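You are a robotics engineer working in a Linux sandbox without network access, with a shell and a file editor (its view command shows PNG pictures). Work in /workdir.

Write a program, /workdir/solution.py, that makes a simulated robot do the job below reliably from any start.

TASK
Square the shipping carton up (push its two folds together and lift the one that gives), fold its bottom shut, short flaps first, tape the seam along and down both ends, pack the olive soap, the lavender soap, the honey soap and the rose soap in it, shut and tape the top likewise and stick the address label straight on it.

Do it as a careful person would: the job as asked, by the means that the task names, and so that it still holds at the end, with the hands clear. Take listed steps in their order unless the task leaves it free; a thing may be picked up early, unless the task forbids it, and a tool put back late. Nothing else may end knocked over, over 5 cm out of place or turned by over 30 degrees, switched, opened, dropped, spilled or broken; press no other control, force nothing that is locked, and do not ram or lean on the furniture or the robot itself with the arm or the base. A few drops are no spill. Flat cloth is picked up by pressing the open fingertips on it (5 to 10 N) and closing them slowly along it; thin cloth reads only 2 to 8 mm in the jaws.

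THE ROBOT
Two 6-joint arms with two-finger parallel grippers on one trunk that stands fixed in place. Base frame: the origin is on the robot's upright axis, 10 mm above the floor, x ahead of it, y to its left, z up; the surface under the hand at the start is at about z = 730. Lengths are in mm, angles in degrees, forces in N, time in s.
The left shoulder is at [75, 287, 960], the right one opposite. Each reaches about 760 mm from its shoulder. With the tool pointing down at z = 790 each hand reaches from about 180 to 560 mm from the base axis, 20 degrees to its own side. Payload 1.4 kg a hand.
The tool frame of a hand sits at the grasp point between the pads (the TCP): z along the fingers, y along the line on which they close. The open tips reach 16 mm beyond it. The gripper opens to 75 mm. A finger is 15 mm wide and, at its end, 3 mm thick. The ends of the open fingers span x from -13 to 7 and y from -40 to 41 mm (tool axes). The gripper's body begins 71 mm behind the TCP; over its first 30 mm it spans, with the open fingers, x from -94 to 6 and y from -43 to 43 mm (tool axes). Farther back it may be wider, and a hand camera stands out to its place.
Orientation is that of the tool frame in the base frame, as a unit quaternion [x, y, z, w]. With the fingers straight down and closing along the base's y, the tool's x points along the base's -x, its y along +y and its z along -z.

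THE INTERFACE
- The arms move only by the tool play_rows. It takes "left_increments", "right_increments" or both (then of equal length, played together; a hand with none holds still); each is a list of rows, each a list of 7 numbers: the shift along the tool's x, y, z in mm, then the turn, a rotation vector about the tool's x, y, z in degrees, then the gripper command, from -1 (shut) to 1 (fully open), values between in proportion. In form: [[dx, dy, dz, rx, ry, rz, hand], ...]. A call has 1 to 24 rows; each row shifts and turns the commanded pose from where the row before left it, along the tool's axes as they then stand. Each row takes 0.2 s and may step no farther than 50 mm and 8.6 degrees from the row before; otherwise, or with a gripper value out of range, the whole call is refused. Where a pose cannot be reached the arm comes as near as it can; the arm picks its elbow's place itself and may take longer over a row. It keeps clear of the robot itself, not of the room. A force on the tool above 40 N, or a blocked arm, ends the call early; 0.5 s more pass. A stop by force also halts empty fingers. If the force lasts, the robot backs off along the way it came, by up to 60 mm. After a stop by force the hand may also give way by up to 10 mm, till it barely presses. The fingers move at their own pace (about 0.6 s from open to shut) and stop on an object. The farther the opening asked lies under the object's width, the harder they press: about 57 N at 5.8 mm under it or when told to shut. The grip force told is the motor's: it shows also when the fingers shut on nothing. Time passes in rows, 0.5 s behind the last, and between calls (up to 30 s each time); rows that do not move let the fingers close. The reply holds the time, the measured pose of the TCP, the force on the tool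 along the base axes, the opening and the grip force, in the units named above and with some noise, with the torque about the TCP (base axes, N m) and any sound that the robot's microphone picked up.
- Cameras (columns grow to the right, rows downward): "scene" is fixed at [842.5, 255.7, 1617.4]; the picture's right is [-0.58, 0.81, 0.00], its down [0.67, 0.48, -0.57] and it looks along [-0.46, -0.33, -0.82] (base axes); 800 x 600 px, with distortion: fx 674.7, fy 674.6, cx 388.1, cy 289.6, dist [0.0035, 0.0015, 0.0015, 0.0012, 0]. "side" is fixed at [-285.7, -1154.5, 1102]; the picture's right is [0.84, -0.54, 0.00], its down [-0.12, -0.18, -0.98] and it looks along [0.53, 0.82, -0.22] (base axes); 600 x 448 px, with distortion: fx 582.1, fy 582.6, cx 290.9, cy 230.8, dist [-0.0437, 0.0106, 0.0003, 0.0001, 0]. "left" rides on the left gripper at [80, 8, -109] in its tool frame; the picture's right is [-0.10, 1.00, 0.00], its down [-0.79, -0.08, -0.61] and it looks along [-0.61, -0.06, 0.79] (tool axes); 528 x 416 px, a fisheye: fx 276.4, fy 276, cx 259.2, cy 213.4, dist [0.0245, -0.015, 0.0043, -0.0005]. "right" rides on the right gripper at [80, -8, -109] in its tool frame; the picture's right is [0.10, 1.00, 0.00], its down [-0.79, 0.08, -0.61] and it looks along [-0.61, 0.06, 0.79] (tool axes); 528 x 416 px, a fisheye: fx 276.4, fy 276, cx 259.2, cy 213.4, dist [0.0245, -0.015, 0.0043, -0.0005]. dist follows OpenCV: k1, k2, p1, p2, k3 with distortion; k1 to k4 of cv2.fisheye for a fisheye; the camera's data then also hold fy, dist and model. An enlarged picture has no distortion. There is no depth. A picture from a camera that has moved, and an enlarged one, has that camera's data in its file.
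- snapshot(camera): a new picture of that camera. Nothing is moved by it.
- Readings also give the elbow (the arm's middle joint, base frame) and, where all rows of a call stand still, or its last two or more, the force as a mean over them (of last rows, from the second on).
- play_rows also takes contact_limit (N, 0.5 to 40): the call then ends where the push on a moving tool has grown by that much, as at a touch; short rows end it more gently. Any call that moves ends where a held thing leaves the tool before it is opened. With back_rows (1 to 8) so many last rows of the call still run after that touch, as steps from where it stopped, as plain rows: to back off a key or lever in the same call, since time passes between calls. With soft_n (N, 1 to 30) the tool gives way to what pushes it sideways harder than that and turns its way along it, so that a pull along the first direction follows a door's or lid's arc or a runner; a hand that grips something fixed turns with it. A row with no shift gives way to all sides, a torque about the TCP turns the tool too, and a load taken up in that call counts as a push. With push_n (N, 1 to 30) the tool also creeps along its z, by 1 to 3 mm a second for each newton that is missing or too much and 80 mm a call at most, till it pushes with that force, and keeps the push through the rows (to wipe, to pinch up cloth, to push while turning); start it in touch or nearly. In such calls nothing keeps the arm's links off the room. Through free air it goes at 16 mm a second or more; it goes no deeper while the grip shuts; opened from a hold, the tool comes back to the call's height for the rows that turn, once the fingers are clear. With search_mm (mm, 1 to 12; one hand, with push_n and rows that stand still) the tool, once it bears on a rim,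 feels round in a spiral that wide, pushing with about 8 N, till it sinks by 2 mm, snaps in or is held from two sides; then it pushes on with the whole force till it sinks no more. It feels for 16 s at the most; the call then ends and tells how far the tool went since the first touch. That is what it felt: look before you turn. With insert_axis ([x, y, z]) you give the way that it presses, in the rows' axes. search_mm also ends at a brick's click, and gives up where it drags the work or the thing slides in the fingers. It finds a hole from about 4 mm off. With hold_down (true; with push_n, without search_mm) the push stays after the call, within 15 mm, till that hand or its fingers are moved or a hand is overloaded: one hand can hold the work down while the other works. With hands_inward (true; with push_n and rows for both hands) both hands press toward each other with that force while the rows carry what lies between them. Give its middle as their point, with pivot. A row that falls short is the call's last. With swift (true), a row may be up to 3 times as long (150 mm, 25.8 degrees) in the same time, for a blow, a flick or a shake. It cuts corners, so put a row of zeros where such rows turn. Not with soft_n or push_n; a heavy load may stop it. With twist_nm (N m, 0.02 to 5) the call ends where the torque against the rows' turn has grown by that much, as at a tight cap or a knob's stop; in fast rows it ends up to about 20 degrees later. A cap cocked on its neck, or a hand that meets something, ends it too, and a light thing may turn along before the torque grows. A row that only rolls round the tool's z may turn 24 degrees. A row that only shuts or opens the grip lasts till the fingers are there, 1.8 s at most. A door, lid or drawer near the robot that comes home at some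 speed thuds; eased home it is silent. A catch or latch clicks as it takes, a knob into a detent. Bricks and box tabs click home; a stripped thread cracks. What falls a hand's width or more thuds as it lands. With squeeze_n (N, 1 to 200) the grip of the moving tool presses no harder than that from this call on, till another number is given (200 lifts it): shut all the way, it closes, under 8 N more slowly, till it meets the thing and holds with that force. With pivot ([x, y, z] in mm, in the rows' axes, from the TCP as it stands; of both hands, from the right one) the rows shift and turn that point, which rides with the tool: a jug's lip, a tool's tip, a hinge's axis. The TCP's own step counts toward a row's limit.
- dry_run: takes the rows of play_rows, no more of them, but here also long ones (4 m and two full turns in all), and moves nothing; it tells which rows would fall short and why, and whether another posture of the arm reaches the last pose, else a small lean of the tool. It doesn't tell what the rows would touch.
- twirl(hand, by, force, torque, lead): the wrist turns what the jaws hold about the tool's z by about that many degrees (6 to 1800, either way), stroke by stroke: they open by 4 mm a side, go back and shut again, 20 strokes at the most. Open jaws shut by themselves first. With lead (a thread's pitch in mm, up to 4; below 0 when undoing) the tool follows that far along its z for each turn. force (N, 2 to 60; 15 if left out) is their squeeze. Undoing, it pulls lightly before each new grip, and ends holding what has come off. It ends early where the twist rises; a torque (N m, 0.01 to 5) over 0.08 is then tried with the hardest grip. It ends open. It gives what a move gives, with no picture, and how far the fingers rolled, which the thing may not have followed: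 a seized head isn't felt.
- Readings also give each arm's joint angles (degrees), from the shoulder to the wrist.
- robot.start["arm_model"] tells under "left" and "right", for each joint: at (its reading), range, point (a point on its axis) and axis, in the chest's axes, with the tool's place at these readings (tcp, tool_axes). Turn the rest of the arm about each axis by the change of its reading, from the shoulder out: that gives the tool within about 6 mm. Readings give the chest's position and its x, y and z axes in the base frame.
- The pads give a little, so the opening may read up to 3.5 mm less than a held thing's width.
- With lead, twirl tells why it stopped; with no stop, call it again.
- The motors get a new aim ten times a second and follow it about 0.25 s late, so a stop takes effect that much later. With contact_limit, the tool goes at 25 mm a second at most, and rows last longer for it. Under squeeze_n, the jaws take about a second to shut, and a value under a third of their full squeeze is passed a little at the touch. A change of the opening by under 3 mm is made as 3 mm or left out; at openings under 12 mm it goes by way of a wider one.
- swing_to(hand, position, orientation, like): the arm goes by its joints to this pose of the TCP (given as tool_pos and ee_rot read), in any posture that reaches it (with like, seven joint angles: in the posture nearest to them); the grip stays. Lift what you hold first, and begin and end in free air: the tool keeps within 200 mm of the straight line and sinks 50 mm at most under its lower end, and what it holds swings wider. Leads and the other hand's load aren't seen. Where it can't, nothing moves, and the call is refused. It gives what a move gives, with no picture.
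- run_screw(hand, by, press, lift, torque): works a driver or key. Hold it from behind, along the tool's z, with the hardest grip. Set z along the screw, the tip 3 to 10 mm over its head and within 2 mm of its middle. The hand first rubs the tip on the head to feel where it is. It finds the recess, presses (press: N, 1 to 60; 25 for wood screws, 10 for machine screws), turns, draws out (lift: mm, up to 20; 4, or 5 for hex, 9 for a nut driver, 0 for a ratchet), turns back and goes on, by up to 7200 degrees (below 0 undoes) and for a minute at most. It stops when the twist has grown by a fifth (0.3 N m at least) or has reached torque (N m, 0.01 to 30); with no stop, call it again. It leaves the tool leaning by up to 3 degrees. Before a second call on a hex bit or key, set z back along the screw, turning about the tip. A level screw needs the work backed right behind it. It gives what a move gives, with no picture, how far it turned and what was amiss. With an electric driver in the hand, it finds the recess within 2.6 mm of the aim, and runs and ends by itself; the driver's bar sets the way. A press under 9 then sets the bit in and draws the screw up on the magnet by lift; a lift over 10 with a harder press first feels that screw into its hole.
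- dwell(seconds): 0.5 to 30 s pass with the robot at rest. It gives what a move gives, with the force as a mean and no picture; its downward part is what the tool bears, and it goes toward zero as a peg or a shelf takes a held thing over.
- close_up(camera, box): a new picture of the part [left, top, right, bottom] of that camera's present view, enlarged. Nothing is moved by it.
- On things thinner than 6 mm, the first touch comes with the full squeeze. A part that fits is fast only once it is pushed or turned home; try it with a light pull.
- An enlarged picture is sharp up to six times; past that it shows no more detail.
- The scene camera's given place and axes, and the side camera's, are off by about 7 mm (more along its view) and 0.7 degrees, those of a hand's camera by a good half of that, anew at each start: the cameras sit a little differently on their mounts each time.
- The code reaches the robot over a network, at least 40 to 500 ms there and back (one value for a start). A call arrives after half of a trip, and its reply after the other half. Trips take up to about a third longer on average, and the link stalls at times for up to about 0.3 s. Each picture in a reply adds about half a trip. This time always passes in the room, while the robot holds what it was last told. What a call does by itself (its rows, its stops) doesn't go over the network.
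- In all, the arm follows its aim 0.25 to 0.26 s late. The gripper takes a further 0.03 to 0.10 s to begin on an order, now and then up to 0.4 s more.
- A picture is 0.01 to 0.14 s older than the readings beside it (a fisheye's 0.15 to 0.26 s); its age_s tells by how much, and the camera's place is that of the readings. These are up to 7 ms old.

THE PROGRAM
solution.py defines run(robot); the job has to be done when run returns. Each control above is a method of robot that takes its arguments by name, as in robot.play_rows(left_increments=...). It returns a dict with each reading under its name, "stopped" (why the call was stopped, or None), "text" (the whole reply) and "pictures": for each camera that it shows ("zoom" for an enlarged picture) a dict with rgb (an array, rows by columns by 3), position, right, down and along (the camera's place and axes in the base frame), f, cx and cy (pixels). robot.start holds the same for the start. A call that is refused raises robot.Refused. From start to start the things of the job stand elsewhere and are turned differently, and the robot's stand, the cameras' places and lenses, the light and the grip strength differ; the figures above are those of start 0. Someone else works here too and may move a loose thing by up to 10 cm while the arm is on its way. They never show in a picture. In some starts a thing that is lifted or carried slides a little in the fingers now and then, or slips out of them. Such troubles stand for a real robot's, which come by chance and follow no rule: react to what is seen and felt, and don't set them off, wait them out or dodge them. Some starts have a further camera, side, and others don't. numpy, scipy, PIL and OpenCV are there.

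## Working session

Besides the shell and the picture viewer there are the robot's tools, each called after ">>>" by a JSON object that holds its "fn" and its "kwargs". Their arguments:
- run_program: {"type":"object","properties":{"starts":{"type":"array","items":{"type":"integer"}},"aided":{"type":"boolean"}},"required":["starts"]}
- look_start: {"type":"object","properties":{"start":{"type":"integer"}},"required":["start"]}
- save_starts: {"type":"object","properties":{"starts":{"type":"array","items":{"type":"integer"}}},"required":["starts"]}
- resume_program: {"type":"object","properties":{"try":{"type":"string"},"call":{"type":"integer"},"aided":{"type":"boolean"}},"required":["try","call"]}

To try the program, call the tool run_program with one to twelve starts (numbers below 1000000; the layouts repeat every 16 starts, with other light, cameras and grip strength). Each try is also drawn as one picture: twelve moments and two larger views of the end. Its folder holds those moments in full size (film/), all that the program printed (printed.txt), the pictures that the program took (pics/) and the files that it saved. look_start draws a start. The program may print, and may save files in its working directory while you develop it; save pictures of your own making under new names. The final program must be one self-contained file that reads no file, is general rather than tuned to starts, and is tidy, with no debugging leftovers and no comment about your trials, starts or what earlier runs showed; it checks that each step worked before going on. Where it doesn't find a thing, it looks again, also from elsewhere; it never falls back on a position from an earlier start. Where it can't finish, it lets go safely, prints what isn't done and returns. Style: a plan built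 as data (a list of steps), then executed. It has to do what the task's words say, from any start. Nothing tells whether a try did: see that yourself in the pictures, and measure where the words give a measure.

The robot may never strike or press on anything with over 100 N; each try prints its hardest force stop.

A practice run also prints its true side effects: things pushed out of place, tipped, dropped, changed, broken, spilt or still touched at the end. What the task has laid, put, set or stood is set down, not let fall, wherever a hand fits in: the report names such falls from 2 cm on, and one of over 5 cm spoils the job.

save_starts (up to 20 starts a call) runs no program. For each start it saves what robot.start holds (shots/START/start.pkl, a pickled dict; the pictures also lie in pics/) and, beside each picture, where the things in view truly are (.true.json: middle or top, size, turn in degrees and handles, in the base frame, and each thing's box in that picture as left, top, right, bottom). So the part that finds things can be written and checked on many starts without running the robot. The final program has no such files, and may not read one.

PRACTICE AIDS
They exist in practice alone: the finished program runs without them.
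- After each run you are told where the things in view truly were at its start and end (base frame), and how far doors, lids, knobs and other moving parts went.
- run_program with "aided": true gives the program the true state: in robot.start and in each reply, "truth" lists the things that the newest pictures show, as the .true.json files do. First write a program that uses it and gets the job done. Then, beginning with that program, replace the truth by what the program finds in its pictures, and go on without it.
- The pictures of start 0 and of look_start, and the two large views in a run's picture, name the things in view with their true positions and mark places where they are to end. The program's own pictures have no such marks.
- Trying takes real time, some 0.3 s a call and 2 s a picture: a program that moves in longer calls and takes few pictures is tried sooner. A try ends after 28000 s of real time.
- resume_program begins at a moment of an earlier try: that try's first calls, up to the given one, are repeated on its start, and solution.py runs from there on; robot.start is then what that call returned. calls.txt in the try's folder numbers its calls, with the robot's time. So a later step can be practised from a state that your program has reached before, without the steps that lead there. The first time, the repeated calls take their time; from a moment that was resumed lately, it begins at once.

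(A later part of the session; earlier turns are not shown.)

>>> {"fn": "resume_program", "kwargs": {"try": "085_start137", "call": 292, "aided": true}}

```text
start 137: the program ran to its end; ended at 659 s after 45 calls; force stops 0; side effects: none; picture: runs/088_start137/film.png
truly, at the start (base frame, mm): shipping carton middle [466.0, 47.0, 750.0], turned -77.0 degrees; olive soap middle [471.0, 233.0, 764.0], turned -67.0 degrees; shipping carton inside top [427.0, 37.0, 826.0], turned -77.0 degrees; lavender soap middle [287.0, 339.0, 764.0], turned -73.0 degrees; honey soap middle [432.0, 400.0, 764.0], turned 10.0 degrees; rose soap middle [332.0, 203.0, 764.0], turned -107.0 degrees; address label middle [553.0, 299.0, 823.0], turned -77.0 degrees; shipping carton left bottom flap middle [380.0, 62.0, 756.0], turned to 0.0 degrees (shut 90.0, open 0.0); shipping carton front bottom flap middle [384.0, 27.0, 750.0], turned to 0.0 degrees (shut 90.0, open 0.0); shipping carton left wall middle [458.0, 81.0, 756.0], turned to 2.0 degrees (shut 90.0, open 0.0); shipping carton back bottom flap middle [419.0, -119.0, 759.0], turned to 0.0 degrees (shut 90.0, open 0.0); label feeder middle [590.0, 308.0, 785.0], turned -77.0 degrees; shipping carton right bottom flap middle [431.0, -152.0, 752.0], turned to -0.0 degrees (shut 90.0, open 0.0); shipping carton back wall middle [501.0, -99.0, 759.0], turned to 178.0 degrees (shut 90.0, open 0.0); shipping carton left top flap middle [536.0, 99.0, 756.0], turned to 0.0 degrees (shut 90.0, open 0.0); shipping carton front top flap middle [548.0, 66.0, 750.0], turned to 0.0 degrees (shut 90.0, open 0.0)
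truly, at the end (base frame, mm): shipping carton middle [536.0, -100.0, 903.0], turned -88.0 degrees; olive soap middle [535.0, 479.0, 764.0], turned 128.0 degrees; shipping carton inside top [575.0, -98.0, 826.0], turned -88.0 degrees; lavender soap middle [287.0, 339.0, 764.0], turned -73.0 degrees; honey soap middle [432.0, 400.0, 764.0], turned 10.0 degrees; rose soap middle [332.0, 203.0, 764.0], turned -107.0 degrees; address label middle [553.0, 299.0, 823.0], turned -77.0 degrees; red tape gun middle [521.0, -429.0, 777.0], turned 44.0 degrees; shipping carton right top flap middle [459.0, -217.0, 827.0], turned to -0.0 degrees (shut 90.0, open 0.0); shipping carton right wall middle [539.0, -215.0, 826.0], turned to 87.4 degrees (shut 90.0, open 0.0); shipping carton right bottom flap middle [580.0, -175.0, 825.0], turned to 89.9 degrees (shut 90.0, open 0.0); shipping carton front top flap middle [452.0, -102.0, 903.0], turned to 0.4 degrees (shut 90.0, open 0.0); shipping carton left top flap middle [452.0, 5.0, 826.0], turned to 1.2 degrees (shut 90.0, open 0.0); shipping carton front bottom flap middle [581.0, -98.0, 865.0], turned to 90.2 degrees (shut 90.0, open 0.0); shipping carton left wall middle [532.0, 9.0, 826.0], turned to 87.4 degrees (shut 90.0, open 0.0); shipping carton back top flap middle [452.0, -109.0, 750.0], turned to 0.1 degrees (shut 90.0, open 0.0)
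truly, parts that move: shipping carton left bottom flap turns from 90 (shut) to 0 (open) degrees: 0 at the start, 0 to 120.8 on the way, 89.9 at the end; shipping carton front bottom flap turns from 90 (shut) to 0 (open) degrees: 0 at the start, -2.1 to 90.3 on the way, 90.2 at the end; shipping carton left wall turns from 90 (shut) to 0 (open) degrees: 2 at the start, 2 to 135 on the way, 87.4 at the end; shipping carton back bottom flap turns from 90 (shut) to 0 (open) degrees: 0 at the start, -4.1 to 90.3 on the way, 90.2 at the end; shipping carton right bottom flap turns from 90 (shut) to 0 (open) degrees: -0 at the start, -0 to 122.7 on the way, 89.9 at the end; shipping carton back wall turns from 90 (shut) to 0 (open) degrees: 178 at the start, 45 to 178 on the way, 92.6 at the end; shipping carton left top flap turns from 90 (shut) to 0 (open) degrees: 0 at the start, 0 to 5.7 on the way, 1.2 at the end; shipping carton front top flap turns from 90 (shut) to 0 (open) degrees: 0 at the start, -1.5 to 1.5 on the way, 0.4 at the end
```

```bash
cd /workdir; cat runs/$(ls runs | tail -1)/log.txt | cut -c1-170; awk '/^#2 /,/^#3 /' runs/085_start131/log.txt | cut -c1-150
```

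```text
#13 [292] 568s roll the carton onto its side
[297] drawn |r 525,-116,931 e14,6,12 4d F4,1,5 M1,-7,-1 w0.0
  [304] carton r 438,-110,-50 d 1,-7,0 a 90,90,90,90 true 90,90,90,90 sh 88/87 q 95/1
[311] clasp |l 426,30,869 e-2,12,-14 5d F-4,11,1 M10,-4,-5 w0.0 |r 431,-213,866 e16,-20,-9 8d F3,-14,-1 M-7,-2,-7 w0.0
  [318] carton l 483,-99,-86 d 9,-2,1 a 90,90,90,90 true 90,90,?,90 sh 88/87 q 81/1
[324] clasp |l 514,29,893 e7,21,-16 7d F-3,11,-2 M12,-6,16 w0.0 |r 523,-214,894 e6,-13,-10 6d F-3,-8,0 M0,-2,-7 w0.0
  [331] carton l 498,-102,-84 d 4,-3,1 a 90,90,90,90 true 90,90,?,? sh 90/87 q 87/4
  orange -4,-1,-2
  orange 1,-2,0
#14 [337] end
#2 [60] 106s move the soaps out of the way
  [63] honey l d 0,-1,0 q 97/0
  shift honey l -> 320,190 -30
  [67] honey l d 2,1,0 q 93/3
  [79] rose r d 0,0,0 q 90/1
  shift rose l -> 460,230 -30
  [83] rose l d -3,-1,0 q 74/4
  [83] rose l d -2,-151,-1 q 27/0
TROUBLE [83] the rose is no longer under the hand @make_room>shift_soap>carry_soap>hover>confirm
  [90] carton r 514,-261,-104 d -4,-2,0 a 2 true [2.0] q 38/7
  [94] carton r 513,-261,-104 d 0,-1,0 a 2 true [2.0] q 48/4
  [97] lavender r d 78,154,-76 q 22/0
  [101] lavender l d -1,-173,19 q 21/0
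  shift lavender l -> 420,150 0
  [123] lavender l d 0,0,0 q 95/1
  [135] rose r d 0,1,0 q 89/1
  shift rose r -> 300,50 0
  [139] rose r d 0,-1,0 q 94/1
  [139] rose r d -30,-150,8 q 29/0
TROUBLE [139] the rose is no longer under the hand @make_room>shift_soap>carry_soap>hover>confirm
  [148] carton r 513,-263,-104 d 2,1,0 a 2 true [2.0] q 62/3
  [152] lavender l d -70,-172,-85 q 29/0
  [155] lavender r d -84,-159,2 q 28/0
  shift lavender r -> 300,50 0
  [177] lavender r d 0,-1,0 q 93/1
#3 [187] 301s look at the flat carton
```

```bash
cd /workdir; wc -l src/*; cat dev/mk.sh; cat dev/exp.py; ls runs | tail -20
```

```text
   217 src/a_kin.py
   211 src/ab_room.py
   258 src/b_rig.py
   210 src/c_cal.py
   257 src/d_see.py
   130 src/dd_things.py
   104 src/de_carton.py
   183 src/e_job.py
   223 src/eb_square.py
   217 src/f_flaps.py
   257 src/g_gun.py
   131 src/g_tape.py
   128 src/h_turn.py
   189 src/i_soap.py
   160 src/j_label.py
   201 src/k_site.py
    85 src/z_plan.py
  3161 total
#!/bin/bash
cd /workdir; cat $(LC_ALL=C ls src/*.py) dev/base.py dev/stand.py "$@" > solution.py; python3 -m py_compile solution.py; cat $(LC_ALL=C ls src/*.py) > dev/lib.py
def run(robot): dev_run(robot,tries=4)
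080_start127
081_start121
082_start121
083_start121
084_start121
085_start128
085_start129
085_start130
085_start131
085_start132
085_start133
085_start134
085_start135
085_start136
085_start137
085_start141
085_start142
086_start128
087_start128
088_start137
```

```bash
cd /workdir; cat src/dd_things.py
```

```text
# ---------------------------------------------------------------- the things on the table
# Each has a frame on the table's top.

HERE = np.eye(4)


def drum(middle, radius, low, high):
    return [block(pose((*middle, 0), rotv(Z * a)), (-radius, -0.26 * radius, low), (radius, 0.26 * radius, high))
            for a in range(0, 180, 30)]


# The flat carton: the origin lies under the middle of its lower long wall, x points to the fold that gives.
FLAT = [block(HERE, (-111, -121, 0), (261, 121, 10))]
# The tape gun: the origin lies under its handle, x points to the roller.
GUN_RED = [block(HERE, (-74, -11.5, 13), (51, 11.5, 45))] + drum((115, 25), 36, 49, 55)
GUN_ROLL = drum((115, 25), 54, 5, 53)
GUN = [GUN_RED[0], block(HERE, (55, -31, 0), (170, 80, 55)), block(HERE, (170, -46, 0), (233, 14, 55))]
# The label: x runs along it toward the feeder's back; its first 24 mm hang free.
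LABEL = [block(HERE, (-45, -30, 74.5), (45, 30, 75.5))]
FEEDER = LABEL + [block(HERE, (-14, -59, 0), (92, 59, 75)), block(HERE, (-22, -50, 70), (-14, 50, 75))]
LEAFLET = [block(turn(Z, way) @ shift(-96, 0, 0) @ turn(Y, 20), (0, -210, 0), (5, 210, 282)) for way in (0, 180)]
SOAP = [block(HERE, (-44, -26.5, 0), (44, 26.5, 33))]
SOAP_ON_SIDE = [block(HERE, (-44, -16.5, 0), (44, 16.5, 53))]
SOAP_HUES = {"olive": 103, "lavender": -64, "honey": 80, "rose": -8}
YELLOWISH = ("honey", "olive")
WALLS = [block(HERE, (-900, 0, -700), (1500, 400, 1500)), block(HERE, (840, -1500, -700), (1500, 0, 1500))]


class Kind:
    """How a rigid thing looks: pairs of a colour and the solids that have it, where to cut them, how they may be turned."""

    def __init__(self, solids, looks, heights, yaws, least=0.35):
        self.solids, self.looks, self.heights, self.yaws = solids, looks, heights, yaws
        self.least = least  # the share of it that has to show


KINDS = {
    "leaflet": Kind(LEAFLET, [(paper_look, LEAFLET[:1])], (10, 70, 130, 190, 250), range(-60, 61, 4), 0.15),
    "carton": Kind(FLAT, [(card_look, FLAT)], (6,), range(-150, 30, 5)),
    "gun": Kind(GUN, [(red_look, GUN_RED), (roll_look, GUN_ROLL)], (35, 51), range(0, 360, 10)),
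    "label": Kind(FEEDER, [(paper_look, LABEL)], (75,), range(-90, 90, 10)),
    **{name: Kind(SOAP, [(soap_look, SOAP)], (8, 28), range(-90, 90, 10)) for name in SOAP_HUES},
}


def soap_tint(views, soap):
    ends = apply(soap, grid((-38, -30, 30, 38), (-16, 0, 16), 26))
    total = vec(0, 0, 1e-9)
    for view in views:
        sure = view.sample(ends, view.clear) * (view.place[2, 3] - soap[2, 3])**2 / apart(view.place, soap)[0]**3
        total += [*((view.sample(ends, tint) * sure).sum() for tint in view.tints[:2]), sure.sum()]
    return total[:2] / total[2]


class Scene:
    """Where the things lie, as last seen."""

    def __init__(self, rig):
        self.rig, self.places, self.corner, self.casts = rig, {}, None, {}

    def __getitem__(self, name):
        return self.places[name]

    def note(self, name, place, solids=None):
        self.places[name] = place
        self.rig.things[name] = moved(solids or KINDS[name].solids, place)

    def forget(self, name):
        self.rig.things.pop(name, None)

    def inland(self, points):
        """How far points lie inside the table's edges."""
        p = apply(inv(self.corner), points)
        return np.minimum.reduce([p[..., 0], 840 - p[..., 0], -p[..., 1], 1390 + p[..., 1]])

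    def on_table(self, eye, rays):
        return self.inland(eye + rays * (self.rig.table - eye[2]) / np.minimum(rays[..., 2:], -1e-3)) > 8

    def layers(self, name, views, look, middle=None):
        others = [solid for other, own in self.rig.things.items() if other not in (name, "walls") for solid in own]
        return [evidence(view, look, others, middle, self.on_table) for view in views]

    def find_table(self, views):
        self.casts = {side: colour_cast([view for view in views if view.side == side], self.rig.table) for side in SIDES}
        for view in views:
            view.tints = tints(view, self.casts[view.side])
        self.corner = table_corner(views, self.rig.table, [])
        self.note("walls", self.corner, WALLS)

    def place_of(self, name, views, near):
        kind, where = KINDS[name], {}
        middle = None if near is None else near[:3, 3] + kind.heights[0] * Z
        shapes = [(self.layers(name, views, look, middle), solids) for look, solids in kind.looks]
        place, shown, amiss = None, 0, 1
        if near is not None:
            where["area"] = np.add.outer(near[:2, 3], (-130, 130))
            place, shown, amiss = settle(views, shapes, near)
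        if shown < 0.6 or amiss > 0.04:
            other = settle(views, shapes, search(views, shapes, kind.heights, self.rig.table, yaws=kind.yaws, **where))
            place, shown, amiss = other if other[1] - 3 * other[2] > shown - 3 * amiss + 0.05 else (place, shown, amiss)
        if name in SOAP_HUES and amiss > 0.06:
            on_side = settle(views, [(shapes[0][0], SOAP_ON_SIDE)], place)
            place, shown, amiss = on_side if on_side[2] < amiss / 2 else (place, shown, amiss)
        log_fit(self, name, views, near, place, shown, amiss)
        return place if shown > kind.least and amiss < 0.2 * shown else None

    def which_soap(self, tint, place, sought):
        """Of two soaps that are much alike, it is rather the one that is sought, lay there or has not been seen yet.

        Glare bleaches rose and lavender, but not the other two."""
        def unlikeness(name):
            off = abs(wrap(SOAP_HUES[name] - heading(tint)))
            off += (90 * (name in YELLOWISH) - off) * step(np.linalg.norm(tint), 0.2, 0)
            return off - 25 * (name == sought) - 25 * (name not in self.places or apart(self[name], place)[0] < 20)

        return min(SOAP_HUES, key=unlikeness)

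    def find(self, name, views, near=None):
        """Note where a thing is, anywhere or near a pose; tells whether it was found."""
        for _ in SOAP_HUES:
            place = self.place_of(name, views, near)
            if place is None:
                break
            found = self.which_soap(soap_tint(views, place), place, name) if name in SOAP_HUES else name
            self.note(found, place)
            if found == name:
                return True
        return False
```

```bash
cd /workdir; cat src/k_site.py src/i_soap.py
```

```text
# ---------------------------------------------------------------- where to work

WOBBLES = ((0, 0, 0), (7, 7, 3), (-7, -7, 3), (7, -7, -3), (-7, 7, -3))


def sites(rig, xs, ys, yaws):
    return np.array([pose((x, y, rig.table), rotv(Z * yaw)) for x, y, yaw in product(xs, ys, yaws)])


def space(rig, poses, body):
    """How far a body stays from the things that are not to be moved."""
    return distance(carried(poses, body), rig.solids("carton", *SOAPS)).min(-1)


def remoteness(poses, place):
    """How far some poses are from one on the table, a turn counting as it would at the carton's corner."""
    return np.linalg.norm((poses - place)[:, :2] * (100, 100, 0, 1), axis=(1, 2))


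def wanting(value, least, plenty):
    """A penalty that is nothing where there is plenty, and huge under the least."""
    return 6 * step(value, plenty, least) + 100 * (value < least) + np.maximum(0, least - value)


def first_workable(poses, dislike, rehearse, what):
    """The least disliked pose at and round which a rehearsal goes through; those near one that fails are tried later."""
    best = (0, None)
    for _ in range(60):
        k, passed = dislike.argmin(), 0
        with suppress(Trouble):
            for wobble in WOBBLES:
                rehearse(slid(poses[k], wobble))
                passed += 1
        best = max(best, (passed * (1 if dislike[k] < 100 else 0.1), k), key=lambda tried: tried[0])
        if passed == len(WOBBLES):
            break
        away = remoteness(poses, poses[k])
        dislike = dislike + 1000 * (away < 1) + 2 * step(away, 60, 0)
    check(best[0], f"there is no room to {what}")
    log('  site', what.split()[0], I(poses[best[1]][:2, 3]), round(heading(poses[best[1]][:3, 0])), 'd', round(dislike[best[1]] % 1000), *[best[0]] * (best[0] < 5))
    return poses[best[1]]


def work_site(job):
    rig = job.rig
    boxes = sites(rig, range(400, 521, 10), range(-300, 41, 20), range(-64, -45, 3))
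    taping = np.minimum(*(stroke_marks(rig, boxes @ shift(0, 0, rim + 4), SOAPS) for rim in (RIM_BOTTOM_UP, RIM_UPRIGHT)))
    dislike = (wanting(space(rig, boxes, BOX_BODY), 18, 50) + wanting(taping, 1, 18)
               + wanting(job.scene.inland(carried(boxes, BOX_BODY)).min(1), -15, 25)
               + np.abs(yaws_of(boxes) + 53) / 3 + np.linalg.norm(boxes[:, :2, 3] - (425, -150), axis=1) / 30)

    def rehearse(box):
        clasp_ways(rig, *shove_way(box, box), SOAPS)
        for rim in (RIM_BOTTOM_UP, RIM_UPRIGHT):
            wedge_way(rig, box, rim, SOAPS)
            rehearse_tape(rig, box @ turn(Z, -3 * (rim == RIM_BOTTOM_UP)), rim, SOAPS)  # folding turns the empty carton a little
        for rim, k in product((RIM_BOTTOM_UP, RIM_UPRIGHT), range(4)):
            ramp_way(rig, box, rim, k, SOAPS)

    return first_workable(boxes, dislike, rehearse, "shut the carton")


def turning_site(job):
    rig, work = job.rig, job.sites["work"]
    boxes = sites(rig, range(350, 501, 15), range(-290, 81, 25), (-94, -86, -78, -70, -62))
    dislike = (wanting(space(rig, boxes, ROLL_ROOM), 18, 45) + wanting(job.scene.inland(carried(boxes, BOX_BODY)).min(1), -15, 15)
               + np.abs(yaws_of(boxes) + 82) / 6 + np.linalg.norm((boxes - work)[:, :2, 3], axis=1) / 30)

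    def rehearse(box):
        rehearse_turn(job, box, SOAPS)
        clasp_ways(rig, *shove_way(work, box), SOAPS)

    return first_workable(boxes, dislike, rehearse, "turn the carton over")


def packing_site(job):
    rig, work, rolled = job.rig, job.sites["work"], job.sites["turn"] @ ROLLED
    boxes = sites(rig, range(320, 481, 15), range(-140, 101, 20), range(-146, -113, 8))
    reach = inverse("left", boxes[:, None, None] @ PACK_POSES[:2, np.abs(PACKINGS[:, 1]) == 12])[1].max(2).min(1)
    across = np.array([wrap(heading(box[:3, 3] - ARM_BASE["left"]) - heading(box[:3, 1])) for box in boxes])
    ways = np.array([[blend(box, end, s) for end in (work, rolled) for s in (0.25, 0.5, 0.75)] for box in boxes])
    dislike = (wanting(space(rig, boxes, BOX_BODY), 15, 45) + wanting(space(rig, ways, BOX_BODY).min(1), 5, 25)
               + wanting(job.scene.inland(carried(boxes, BOX_BODY)).min(1), -60, 10) + wanting(reach, 2, 15)
               + wanting(-np.abs(across), -14, -5) + np.linalg.norm((boxes - work)[:, :2, 3], axis=1) / 40)

    def rehearse(box):
        for k in range(4):
            berth_pose(rig, box, k, 4)
        for start, end in ((rolled, box), (box, work)):
            pinch_way(job, tow_stops(start, end), RIM_UPRIGHT, without=SOAPS)

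    return first_workable(boxes, dislike, rehearse, "pack the carton")


def squaring_site(job):
    rig, flat = job.rig, job.lying
    poses = np.concatenate([[flat], sites(rig, range(320, 501, 15), range(-280, 81, 20), range(-104, -63, 8))])
    room = Room(rig.table, rig.solids("carton", *SOAPS))
    marks = [(room.ease(side, (poses[:, None, None] @ ways[:, judged]).reshape(len(poses) * len(ways), -1, 4, 4), opening)
              .reshape(len(poses), -1) - leaning_dislike(ways)).max(1)
             for side, ways, judged, opening in (("left", HOLD_WAYS, [0, 2], 0), ("right", LIFT_WAYS, [0, 2, 10, 13, 17], 75))]
    dislike = (wanting(space(rig, poses, SQUARING_ROOM), 12, 40)
               + wanting(job.scene.inland(carried(poses, TUBE_BODY)).min(1), -10, 15) + 2 * wanting(np.min(marks, axis=0), 3, 20)
               + np.abs(yaws_of(poses) + 88) / 8 + np.linalg.norm((poses - flat)[:, :2, 3], axis=1) / 80)
    dislike += 2 * wanting(carried(poses, [(0, -121, 0)])[:, 0, 0], 262, 300) + wanting(-poses[:, 1, 3] + job.scene["label"][1, 3], -80, 100)
    ways = np.array([[dragged(flat, T, s) for s in (0.35, 0.7)] for T in poses])
    dislike += 15 * step(space(rig, ways, FLAT_BODY[::2]).min(1), 15, -15)
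    dislike[0] -= 4
    for k in np.flatnonzero(dislike < dislike.min() + 5):
        with suppress(Trouble):
            for wobble in WOBBLES:
                rehearse_standing(job, slid(poses[k], wobble), SOAPS)
            dislike[k] -= 5

    def rehearse(lying):
        room.choose("left", lying @ HOLD_WAYS, "the fold")
        room.choose("right", lying @ LIFT_WAYS, "the fold", 75)

    return first_workable(poses, dislike, rehearse, "square the carton")


def standing_site(job):
    rig, square = job.rig, job.sites["square"]
    poses = np.array([square @ swerve(far, angle) for far in range(-150, 151, 15) for angle in range(-48, 17, 4)])
    dislike = (wanting(space(rig, poses, STANDING_ROOM), 12, 35)
               + wanting(space(rig, [blend(square, T, 0.5) for T in poses], TUBE_BODY), 8, 25)
               + wanting(job.scene.inland(carried(poses, TUBE_BODY)).min(1), -20, 15) + remoteness(poses, square) / 40)

    def rehearse(lying):
        box = rehearse_standing(job, lying, SOAPS)
        pinch_way(job, tow_stops(box, blend(box, job.sites["work"], 0.65)), RIM_BOTTOM_UP, without=SOAPS)
        pushed = nudge_way(rig, nudge_way(rig, square, lying, SOAPS)[2], lying, SOAPS)[2]
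        check_site(pushed, lying, 35)

    return first_workable(poses, dislike, rehearse, "stand the carton up")


def choose_sites(job):
    job.sites["work"] = work_site(job)
    job.sites["turn"] = turning_site(job)
    job.sites["pack"] = packing_site(job)
    job.sites["square"] = squaring_site(job)
    job.sites["stand"] = standing_site(job)


def make_room(job):
    """Move the soaps that lie where the carton or the hands have to go, or out of the left hand's reach."""
    scene, work, turning, square = job.scene, job.sites["work"], job.sites["turn"], job.sites["square"]
    zones = [block(blend(work, turning, s), (-134, -99, 0), (134, 99, 50)) for s in (0, 0.5)]
    zones += [block(turning, (-140, -120, 0), (140, 130, 50)), block(job.sites["pack"], (-160, -110, 0), (160, 110, 50))]
    if job.box is None:
        zones += [block(square, (-170, -55, 0), (320, 55, 50)), block(job.sites["stand"], (-132, -135, 0), (132, 150, 50))]
        zones += [block(dragged(job.lying, square, s), (-111 - 18 * s, -121 - 18 * s, 0), (261 + 18 * s, 121 + 18 * s, 50))
                  for s in (0.33, 0.67, 1)]
    slack = 0
    for _ in range(12):
        handy = {name: [within_reach(job, side, name) for side in SIDES] for name in SOAPS}
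        amiss = [name for name in SOAPS if not handy[name][0] or distance(apply(scene[name], SOAP_OUTLINE), zones).min() < -slack]
        if not amiss:
            return
        name = max(amiss, key=lambda name: (any(handy[name]), not handy[name][0]))
        job.see(name)
        if not within_reach(job, "left", name):
            fetch_soap(job, name, soap_grasp(-30))
            continue
        spots = free_spots(job, name, zones, slack)
        crowding = (np.linalg.norm(spots[:, None, :2, 3] - spots[:, :2, 3], axis=-1) < 100).sum(1) / max(len(spots), 1)
        way = shift_way(job, name, spots, np.minimum(distance(spots[:, :3, 3], zones), 110) / 15 - np.linspace(0, 3, len(spots))
                        + np.clip(left_marks(job, name, spots, PACK_GRASP), 0, 15) - 8 * (len(amiss) - 1) * crowding)
        if way:
            shift_soap(job, name, *way)
        else:
            slack += 8
    raise Trouble("a soap is still in the way")


def look_round(job):
    """Calibrate the arms on the table's things, and find them all."""
    rig, scene = job.rig, job.scene
    views, disagreement = survey(rig)
    check(disagreement < 0.6, "the pictures of the table do not agree")
    record(job, 'survey', views)
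    find_all(job, views)


def find_all(job, views):
    rig, scene = job.rig, job.scene
    for view in views:
        note_robot(view, rig[view.side].mount @ rig[view.side].mount_error)
    scene.find_table(views)
    missing = [name for name in KINDS if name not in scene.places and not scene.find(name, views)]
    if missing:
        views += job.overview()
    for name in missing:
        check(scene.find(name, views), f"the {name} is not to be seen")
    by_hue = sorted((scene[name] for name in YELLOWISH), key=lambda place: heading(soap_tint(views, place)))
    for name, place in zip(YELLOWISH, by_hue):
        scene.note(name, place)
    job.note_tube(scene["carton"], 2)


# ---------------------------------------------------------------- the soaps

SOAPS = tuple(SOAP_HUES)
SOAP_OUTLINE = np.array([(x, y, 16) for x in (-44, 0, 44) for y in (-26.5, 0, 26.5)])
SOAP_BALLS = np.array([(x, y, 16, 17) for x in (-30, 0, 30) for y in (-12, 12)])
BERTHS = [shift(0, 0, z) @ turn(Z, way) @ shift(54, 0, 0) for z in (8, 41) for way in (0, 180)]  # two piles of two
TINTS_INSIDE = np.array([(-0.06, 0.4), (0.13, -0.3), (0.16, 0.58), (0.29, -0.03), (0.18, 0.25), (0.33, 0.38), (0, 0)])
HALF_TURNS = np.array([HERE, turn(Z, 180)])
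CANTS = vec(0, -8, 8, -15, 15)
PITCHES = (0, -15, -30, -45, 15)


def soap_grasp(pitch, along=0, height=25):
    return pose((along, 0, height), rotv(Y * -pitch) @ axes(-Z, -Y))


PACK_GRASP = soap_grasp(19, -13, 28)


def canted(grasp, cants=CANTS):
    return np.array([turn(X, cant, (0, 0, 20)) @ grasp for cant in cants])


def grasp_marks(room, side, soaps, grasp):
    """A grasp from either end and with the jaws level or a little canted, and a mark for each at each of some soaps."""
    grasps = (HALF_TURNS[:, None] @ canted(grasp)).reshape(-1, 4, 4)
    low = (np.reshape(soaps, (-1, 1, 4, 4)) @ grasps).reshape(-1, 4, 4)
    marks = room.ease(side, np.stack([shift(0, 0, 60) @ low, low], 1), 68).reshape(-1, len(grasps))
    return grasps, np.where(marks < 2, -99, marks - np.tile(np.abs(CANTS), 2) / 2)


def topple_soap(job, side, name):
    """Tip a soap that stands on its side between the fingers onto its face, toward where there is more room."""
    rig, soap = job.rig, job.scene[name]

    def space_at(way):
        outline = apply(soap @ shift(0, 50 * way), SOAP_OUTLINE)
        return min(distance(outline, rig.solids(name)).min(), job.scene.inland(outline).min())

    way = max((1, -1), key=space_at)
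    rig.grip({side: 75})
    rig.move({side: [pose(way * y * soap[:3, 1] + z * Z) @ rig[side].goal for y, z in ((0, 30), (19, 30), (66, 44), (66, 80))]}, speed=50)
    job.scene.note(name, soap @ shift(0, 45 * way))


def carry_soap(job, side, name, grasp, level_grasp, low, above):
    rig, hand = job.rig, job.rig[side]
    job.free(OTHER[side], [job.scene[name] @ grasp, low, shift(0, 0, above) @ low])
    job.hover(side, name, grasp, 68)
    rig.move({side: job.scene[name] @ grasp}, speed=80)
    rig.grip({side: 0}, squeeze=35)
    if 27 < hand.width < 44:
        topple_soap(job, side, name)
        raise Trouble(f"the {name} soap stood on its side")
    check(48 < hand.width < 62, f"the {name} soap is not in the fingers")
    job.scene.forget(name)
    hand.take(name, inv(level_grasp), 1.6, (0, 0, 16), SOAP_BALLS)
    rig.move({side: shift(0, 0, 50) @ hand.goal}, speed=100)
    leave_soap(job, side, low, above)


def leave_soap(job, side, low, above):
    rig, hand = job.rig, job.rig[side]
    rig.travel(side, shift(0, 0, above) @ low)
    check(hand.width > 45, f"the {hand.holds} soap has slipped from the fingers")
    rig.move({side: shift(0, 0, 20) @ low}, speed=110)
    rig.move({side: low}, speed=40)
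    DEV(job, 'leave', (), low[:3, 3], 400)
    hand.release()
    rig.grip({side: 62})
    rig.move({side: shift(0, 0, above) @ low}, speed=120)


def put_soap_back(job, side):
    rig, name = job.rig, job.rig[side].holds
    grasps, marks = grasp_marks(Room(rig.table, rig.solids(name)), side, job.scene[name], inv(rig[side].held))
    leave_soap(job, side, shift(0, 0, 1.5) @ job.scene[name] @ grasps[marks.argmax()], 50)
    job.scene.note(name, job.scene[name])


def free_spots(job, name, zones=(), slack=0):
    """Places within the left hand's reach where a soap has room, outside some zones; the nearest come first."""
    rig = job.rig
    middles = grid(np.arange(200, 700, 20), np.arange(-450, 560, 20), rig.table).reshape(-1, 3)
    spots = np.array([pose(p, R) for R in (rotv(Z * yaw) for yaw in range(-90, 90, 20)) for p in middles])
    spots = spots[from_base("left", spots) < 620]
    outlines = carried(spots, SOAP_OUTLINE)
    spots = spots[(distance(outlines, rig.solids(name)).min(1) > max(25 - slack, 14))
                  & (distance(outlines, zones).min(1) > 12 - 1.3 * slack) & (job.scene.inland(outlines).min(1) > max(25 - slack, 14))]
    return spots[np.argsort(np.linalg.norm((spots - job.scene[name])[:, :2, 3], axis=1))[:900]]


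def within_reach(job, side, name):
    room = Room(job.rig.table, job.rig.solids(name))
    return any(grasp_marks(room, side, job.scene[name], soap_grasp(pitch))[1].max() > -50 for pitch in PITCHES)


def shift_way(job, name, spots, worth):
    """The hand, its pitch and grasps, and the best of some places that it can bring a soap to; None if there is none."""
    rig, most, best = job.rig, -np.inf, None
    room = Room(rig.table, rig.solids(name))
    for side, pitch in product(SIDES, PITCHES):
        grasps, first = grasp_marks(room, side, job.scene[name], soap_grasp(pitch))
        order = np.argsort(-worth)
        order = order[inverse(side, spots[order, None] @ grasps[::len(CANTS)])[1].max(1) > 8][:80]
        if first.max() < -50 or not len(order):
            continue
        marks = grasp_marks(room, side, spots[order], soap_grasp(pitch))[1]
        marks = np.where(marks < -50, -np.inf, marks + first.max() + worth[order, None] - abs(pitch) / 15)
        if marks.max() > most:
            k, way = np.unravel_index(marks.argmax(), marks.shape)
            most, best = marks.max(), (side, pitch, grasps[first.argmax()], grasps[way], spots[order[k]])
    return best


def shift_soap(job, name, side, pitch, take, put, spot):
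    log('  shift', name, side[0], '->', I(spot[:2, 3]), pitch)
    carry_soap(job, side, name, take, soap_grasp(pitch), shift(0, 0, 1.5) @ spot @ put, 50)
    job.scene.note(name, spot)


def left_marks(job, name, spots, grasp):
    return grasp_marks(Room(job.rig.table, job.rig.solids(name)), "left", spots, grasp)[1].max(1, initial=-99)


def fetch_soap(job, name, grasp):
    """Lay a soap where the left hand can take it with some grasp."""
    spots = free_spots(job, name)
    marks = left_marks(job, name, spots, grasp)
    way = shift_way(job, name, spots[marks > 8], (marks - np.linspace(0, 5, len(spots)))[marks > 8])
    if not way:
        job.rake(name, [(0, 0, 16)])
        raise Trouble(f"the {name} soap was out of reach")
    shift_soap(job, name, *way)


PACKINGS = np.array(list(product((19, 14, 24), range(-20, 21, 4), range(-12, 13, 4))))  # pitch, cant, off the middle
PACK_POSES = np.array([[shift(0, y, 1.5 + 22 * abs(sn(cant))) @ berth @ canted(soap_grasp(pitch, -13, 28), [cant])[0]
                        for pitch, cant, y in PACKINGS] for berth in BERTHS])


def berth_pose(rig, box, k, least=-8):
    """The grasp with which a soap is set down in the carton, and the tool's pose then."""
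    low = box @ PACK_POSES[k]
    sides = wall_solids(box, RIM_UPRIGHT) + carton_solids(box, RIM_UPRIGHT, (-4, -4, -4, -4))[1:]
    marks = Room(rig.table, rig.solids("carton", *SOAPS) + sides).ease("left", np.stack([shift(0, 0, 130) @ low, low], 1), 62)
    best = (marks - np.abs(PACKINGS - (19, 0, 0)) @ (0.1, 0.5, 0.33)).argmax()
    if least < 0: log('  berth', I(PACKINGS[best]), round(marks[best]))
    check(marks[best] > least, "no hand has a clear way to the carton's floor")
    return soap_grasp(PACKINGS[best, 0], -13, 28), low[best]


def colour_inside(job, name, view):
    """The area between the carton's walls that is more like one soap in colour than like the others or the card."""
    points = apply(job.box, grid(range(-100, 101, 4), range(-64, 65, 4), 60))
    seen = np.stack([view.sample(points, tint) * view.sample(points, view.clear) for tint in view.tints[:2]], -1)
    return 16 * (np.linalg.norm(seen[..., None, :] - TINTS_INSIDE, axis=-1).argmin(-1) == SOAPS.index(name)).sum()


def note_packed(job):
    """The soap that was last in the hand counts as packed if it shows in the carton, or else nowhere on the table."""
    name = job.handled
    if name and (colour_inside(job, name, job.see_carton(["left"])[-1]) > 1800 or not job.seek(name)):
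        job.scene.forget(name)
        job.packed.append(name)
    job.handled = None


def pack(job, count):
    """Pack the next soap: the first on the list, unless that one could not be taken."""
    rig, scene = job.rig, job.scene
    note_packed(job)
    if len(job.packed) >= count:
        return
    left = [name for name in SOAPS if name not in job.packed]
    name = left[max(0, job.attempt - 2) % len(left)]
    job.see(name)
    room = Room(rig.table, rig.solids(name))
    grasp, low = berth_pose(rig, job.box, len(job.packed))
    if grasp_marks(room, "left", scene[name], grasp)[1].max() < 3:
        fetch_soap(job, name, grasp)
    grasps, marks = grasp_marks(room, "left", scene[name], grasp)
    check(marks.max() > -50, f"no hand can take the {name} soap")
    job.handled = name
    carry_soap(job, "left", name, grasps[marks.argmax()], grasp, low, rig.table + 220 - low[2, 3])
    note_packed(job)
    check(name in job.packed, f"the {name} soap is not in the carton")
```

```bash
cd /workdir; cat runs/085_start131/log.txt | cut -c1-220 | head -80; cat dev/t42.py; cat dev/t39.py
```

```text
#0 [0] 0s find the things
#1 [59] 82s choose where to work
  site shut 450,-180 -52 d 3
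  site turn 395,-190 -78 d 3
  site pack 365,-140 -146 d 4
  site square 395,-200 -72 d 11
  site stand 380,-200 -112 d 3
#2 [60] 106s move the soaps out of the way
  [63] honey l d 0,-1,0 q 97/0
  shift honey l -> 320,190 -30
  [67] honey l d 2,1,0 q 93/3
  [79] rose r d 0,0,0 q 90/1
  shift rose l -> 460,230 -30
  [83] rose l d -3,-1,0 q 74/4
  [83] rose l d -2,-151,-1 q 27/0
TROUBLE [83] the rose is no longer under the hand @make_room>shift_soap>carry_soap>hover>confirm
  [90] carton r 514,-261,-104 d -4,-2,0 a 2 true [2.0] q 38/7
  [94] carton r 513,-261,-104 d 0,-1,0 a 2 true [2.0] q 48/4
  [97] lavender r d 78,154,-76 q 22/0
  [101] lavender l d -1,-173,19 q 21/0
  shift lavender l -> 420,150 0
  [123] lavender l d 0,0,0 q 95/1
  [135] rose r d 0,1,0 q 89/1
  shift rose r -> 300,50 0
  [139] rose r d 0,-1,0 q 94/1
  [139] rose r d -30,-150,8 q 29/0
TROUBLE [139] the rose is no longer under the hand @make_room>shift_soap>carry_soap>hover>confirm
  [148] carton r 513,-263,-104 d 2,1,0 a 2 true [2.0] q 62/3
  [152] lavender l d -70,-172,-85 q 29/0
  [155] lavender r d -84,-159,2 q 28/0
  shift lavender r -> 300,50 0
  [177] lavender r d 0,-1,0 q 93/1
#3 [187] 301s look at the flat carton
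  [191] carton r 513,-262,-104 d -1,0,0 a 2 true [2.0] q 86/2
#4 [192] 306s slide the flat carton within reach
  [205] carton l 488,-248,-96 d 6,10,-1 a 2 true [2.0] q 84/1
  [219] carton r 396,-199,-71 d 4,6,-1 a 2 true [2.0] q 82/1
#5 [220] 359s square the carton up
   lift 2 r 252,-1,10 F 1,-2,0 l -118,0,0 felt 1.7
   lift 2 r 247,-5,12 F 10,-3,0 l -116,0,1 felt 1.7
   lift 10 r 245,-6,31 F 15,1,0 l -116,0,1 felt 1.7
   lift 12 r 238,-10,40 F 18,-2,4 l -116,1,2 felt 1.7
   lift 20 r 237,-7,57 F 9,-1,0 l -118,1,1 felt 1.7
   lift 35 r 222,-3,90 F 6,2,1 l -120,1,0 felt 1.7
[239] pressed |r 410,-260,927 e-1,-8,2 3d F3,-3,8 M-28,-4,-3 w74.9
[243] bent |r 382,-169,888 e-1,3,2 1d F-1,0,2 M-5,-1,-4 w74.9
  [250] carton l 394,-193,-71 d -6,0,0 a 88 true [84.5] q 85/2
#6 [251] 412s stand the carton bottom up
[257] clasp |l 417,-104,884 e-2,-3,9 2d F-3,1,2 M-4,1,0 w0.0 |r 339,-304,876 e1,-2,-2 1d F2,-1,-2 M-2,-2,-4 w0.0
  [264] carton r 440,-219,-68 d -6,63,44 a 144 true [41.3] q 77/6
  [267] carton r 400,-66,-84 d -157,21,-16 a 40 true [41.3] q 82/2
  [271] carton l 402,-67,-84 d 2,2,0 a 40 true [49.9] q 76/2
[277] clasp |l 420,-100,879 e1,1,4 1d F-1,1,2 M0,1,7 w0.0 |r 355,-305,886 e-1,3,1 0d F0,0,0 M3,3,-4 w0.0
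  [284] carton r 415,-114,-161 d -93,1,-49 a 64 true [41.3] q 35/1
  [288] carton l 404,-88,-158 d 2,-28,3 a 83 true [51.5] q 56/7
[296] pinched |r 366,-56,970 e-2,3,0 1d F1,3,0 M-4,1,-2 w0.0
TROUBLE [297] the flap is not in the fingers @stand_up>lift_flap
  [304] carton l 419,-84,-171 d -15,2,-13 a 83 true [51.5] q 80/7
TROUBLE [304] no clear way leads the left hand to the carton's end @stand_up>shove_box>clasp>clasp_ways
  [311] carton l 418,-79,-171 d 0,-5,0 a 85 true [51.5] q 82/7
TROUBLE [311] no clear way leads the left hand to the carton's end @stand_up>shove_box>clasp>clasp_ways
  [318] carton l 415,-76,-168 d 2,-4,2 a 87 true [51.5] q 73/8
TROUBLE [318] no clear way leads the left hand to the carton's end @stand_up>shove_box>clasp>clasp_ways
GAVE UP
from u import *
import re
out=[]
for f in sorted(glob.glob('../runs/0[78][08]_start*/rec_*.pkl')):
    k=f.split('_')[-1][:-4]
    if k not in SOAP_HUES: continue
    d=rec(f)
    try: V=prep(d); st=d['state']['scene']
    except Exception as e: continue
    for v in V: v.tints=tints(v,st['casts'][v.side])
    P=d['place']; T=truths(d)
    if P is None: continue
    n=min(SOAP_HUES,key=lambda n:apart(T[n],P)[0] if n in T else 999); gap=apart(T[n],P)[0]
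    if gap>40: continue
    ends=apply(P,grid((-38,-30,30,38),(-16,0,16),26)); v=V[-1]
    w=v.sample(ends,v.clear); c=[(v.sample(ends,t)*w).sum()/max(w.sum(),1e-6) for t in v.tints[:3]]
    out.append((f[8:20],f[-20:],n,soap_hue(V,P),*c,v.side))
pickle.dump(out,open('/tmp/hues.pkl','wb'))
for n in SOAP_HUES:
    h=np.array([o[3] for o in out if o[2]==n]); print(n,len(h),np.percentile(h,[0,2,10,50,90,98,100]))
for o in out:
    if abs(wrap(o[3]-SOAP_HUES[o[2]]))>14: print(o[:3],round(o[3]),np.round(o[4:7],2).tolist(),o[7])
from u import *
d=rec('../runs/080_start126/rec_0299_gun.pkl'); V=prep(d); st=d['state']['scene']
for v in V: v.tints=tints(v,st['casts'][v.side])
rig=types.SimpleNamespace(table=d['table'],things=d['things']); sc=Scene(rig); vars(sc).update(st)
kind=KINDS['gun']; near=d['near']; shapes=[(sc.layers('gun',V,l,near[:3,3]+35*Z),s) for l,s in kind.looks]
p,a,b=settle(V,shapes,near); print(I(p[:2,3]),heading(p[:3,0]),a,b)
im=big(V[0]); draw(im,V[0],moved(GUN_RED[:1]+GUN_ROLL,near),k=2); draw(im,V[0],moved(GUN_RED[:1]+GUN_ROLL,d['place']),(0,0,255),k=2); mont([im],1,700)
```

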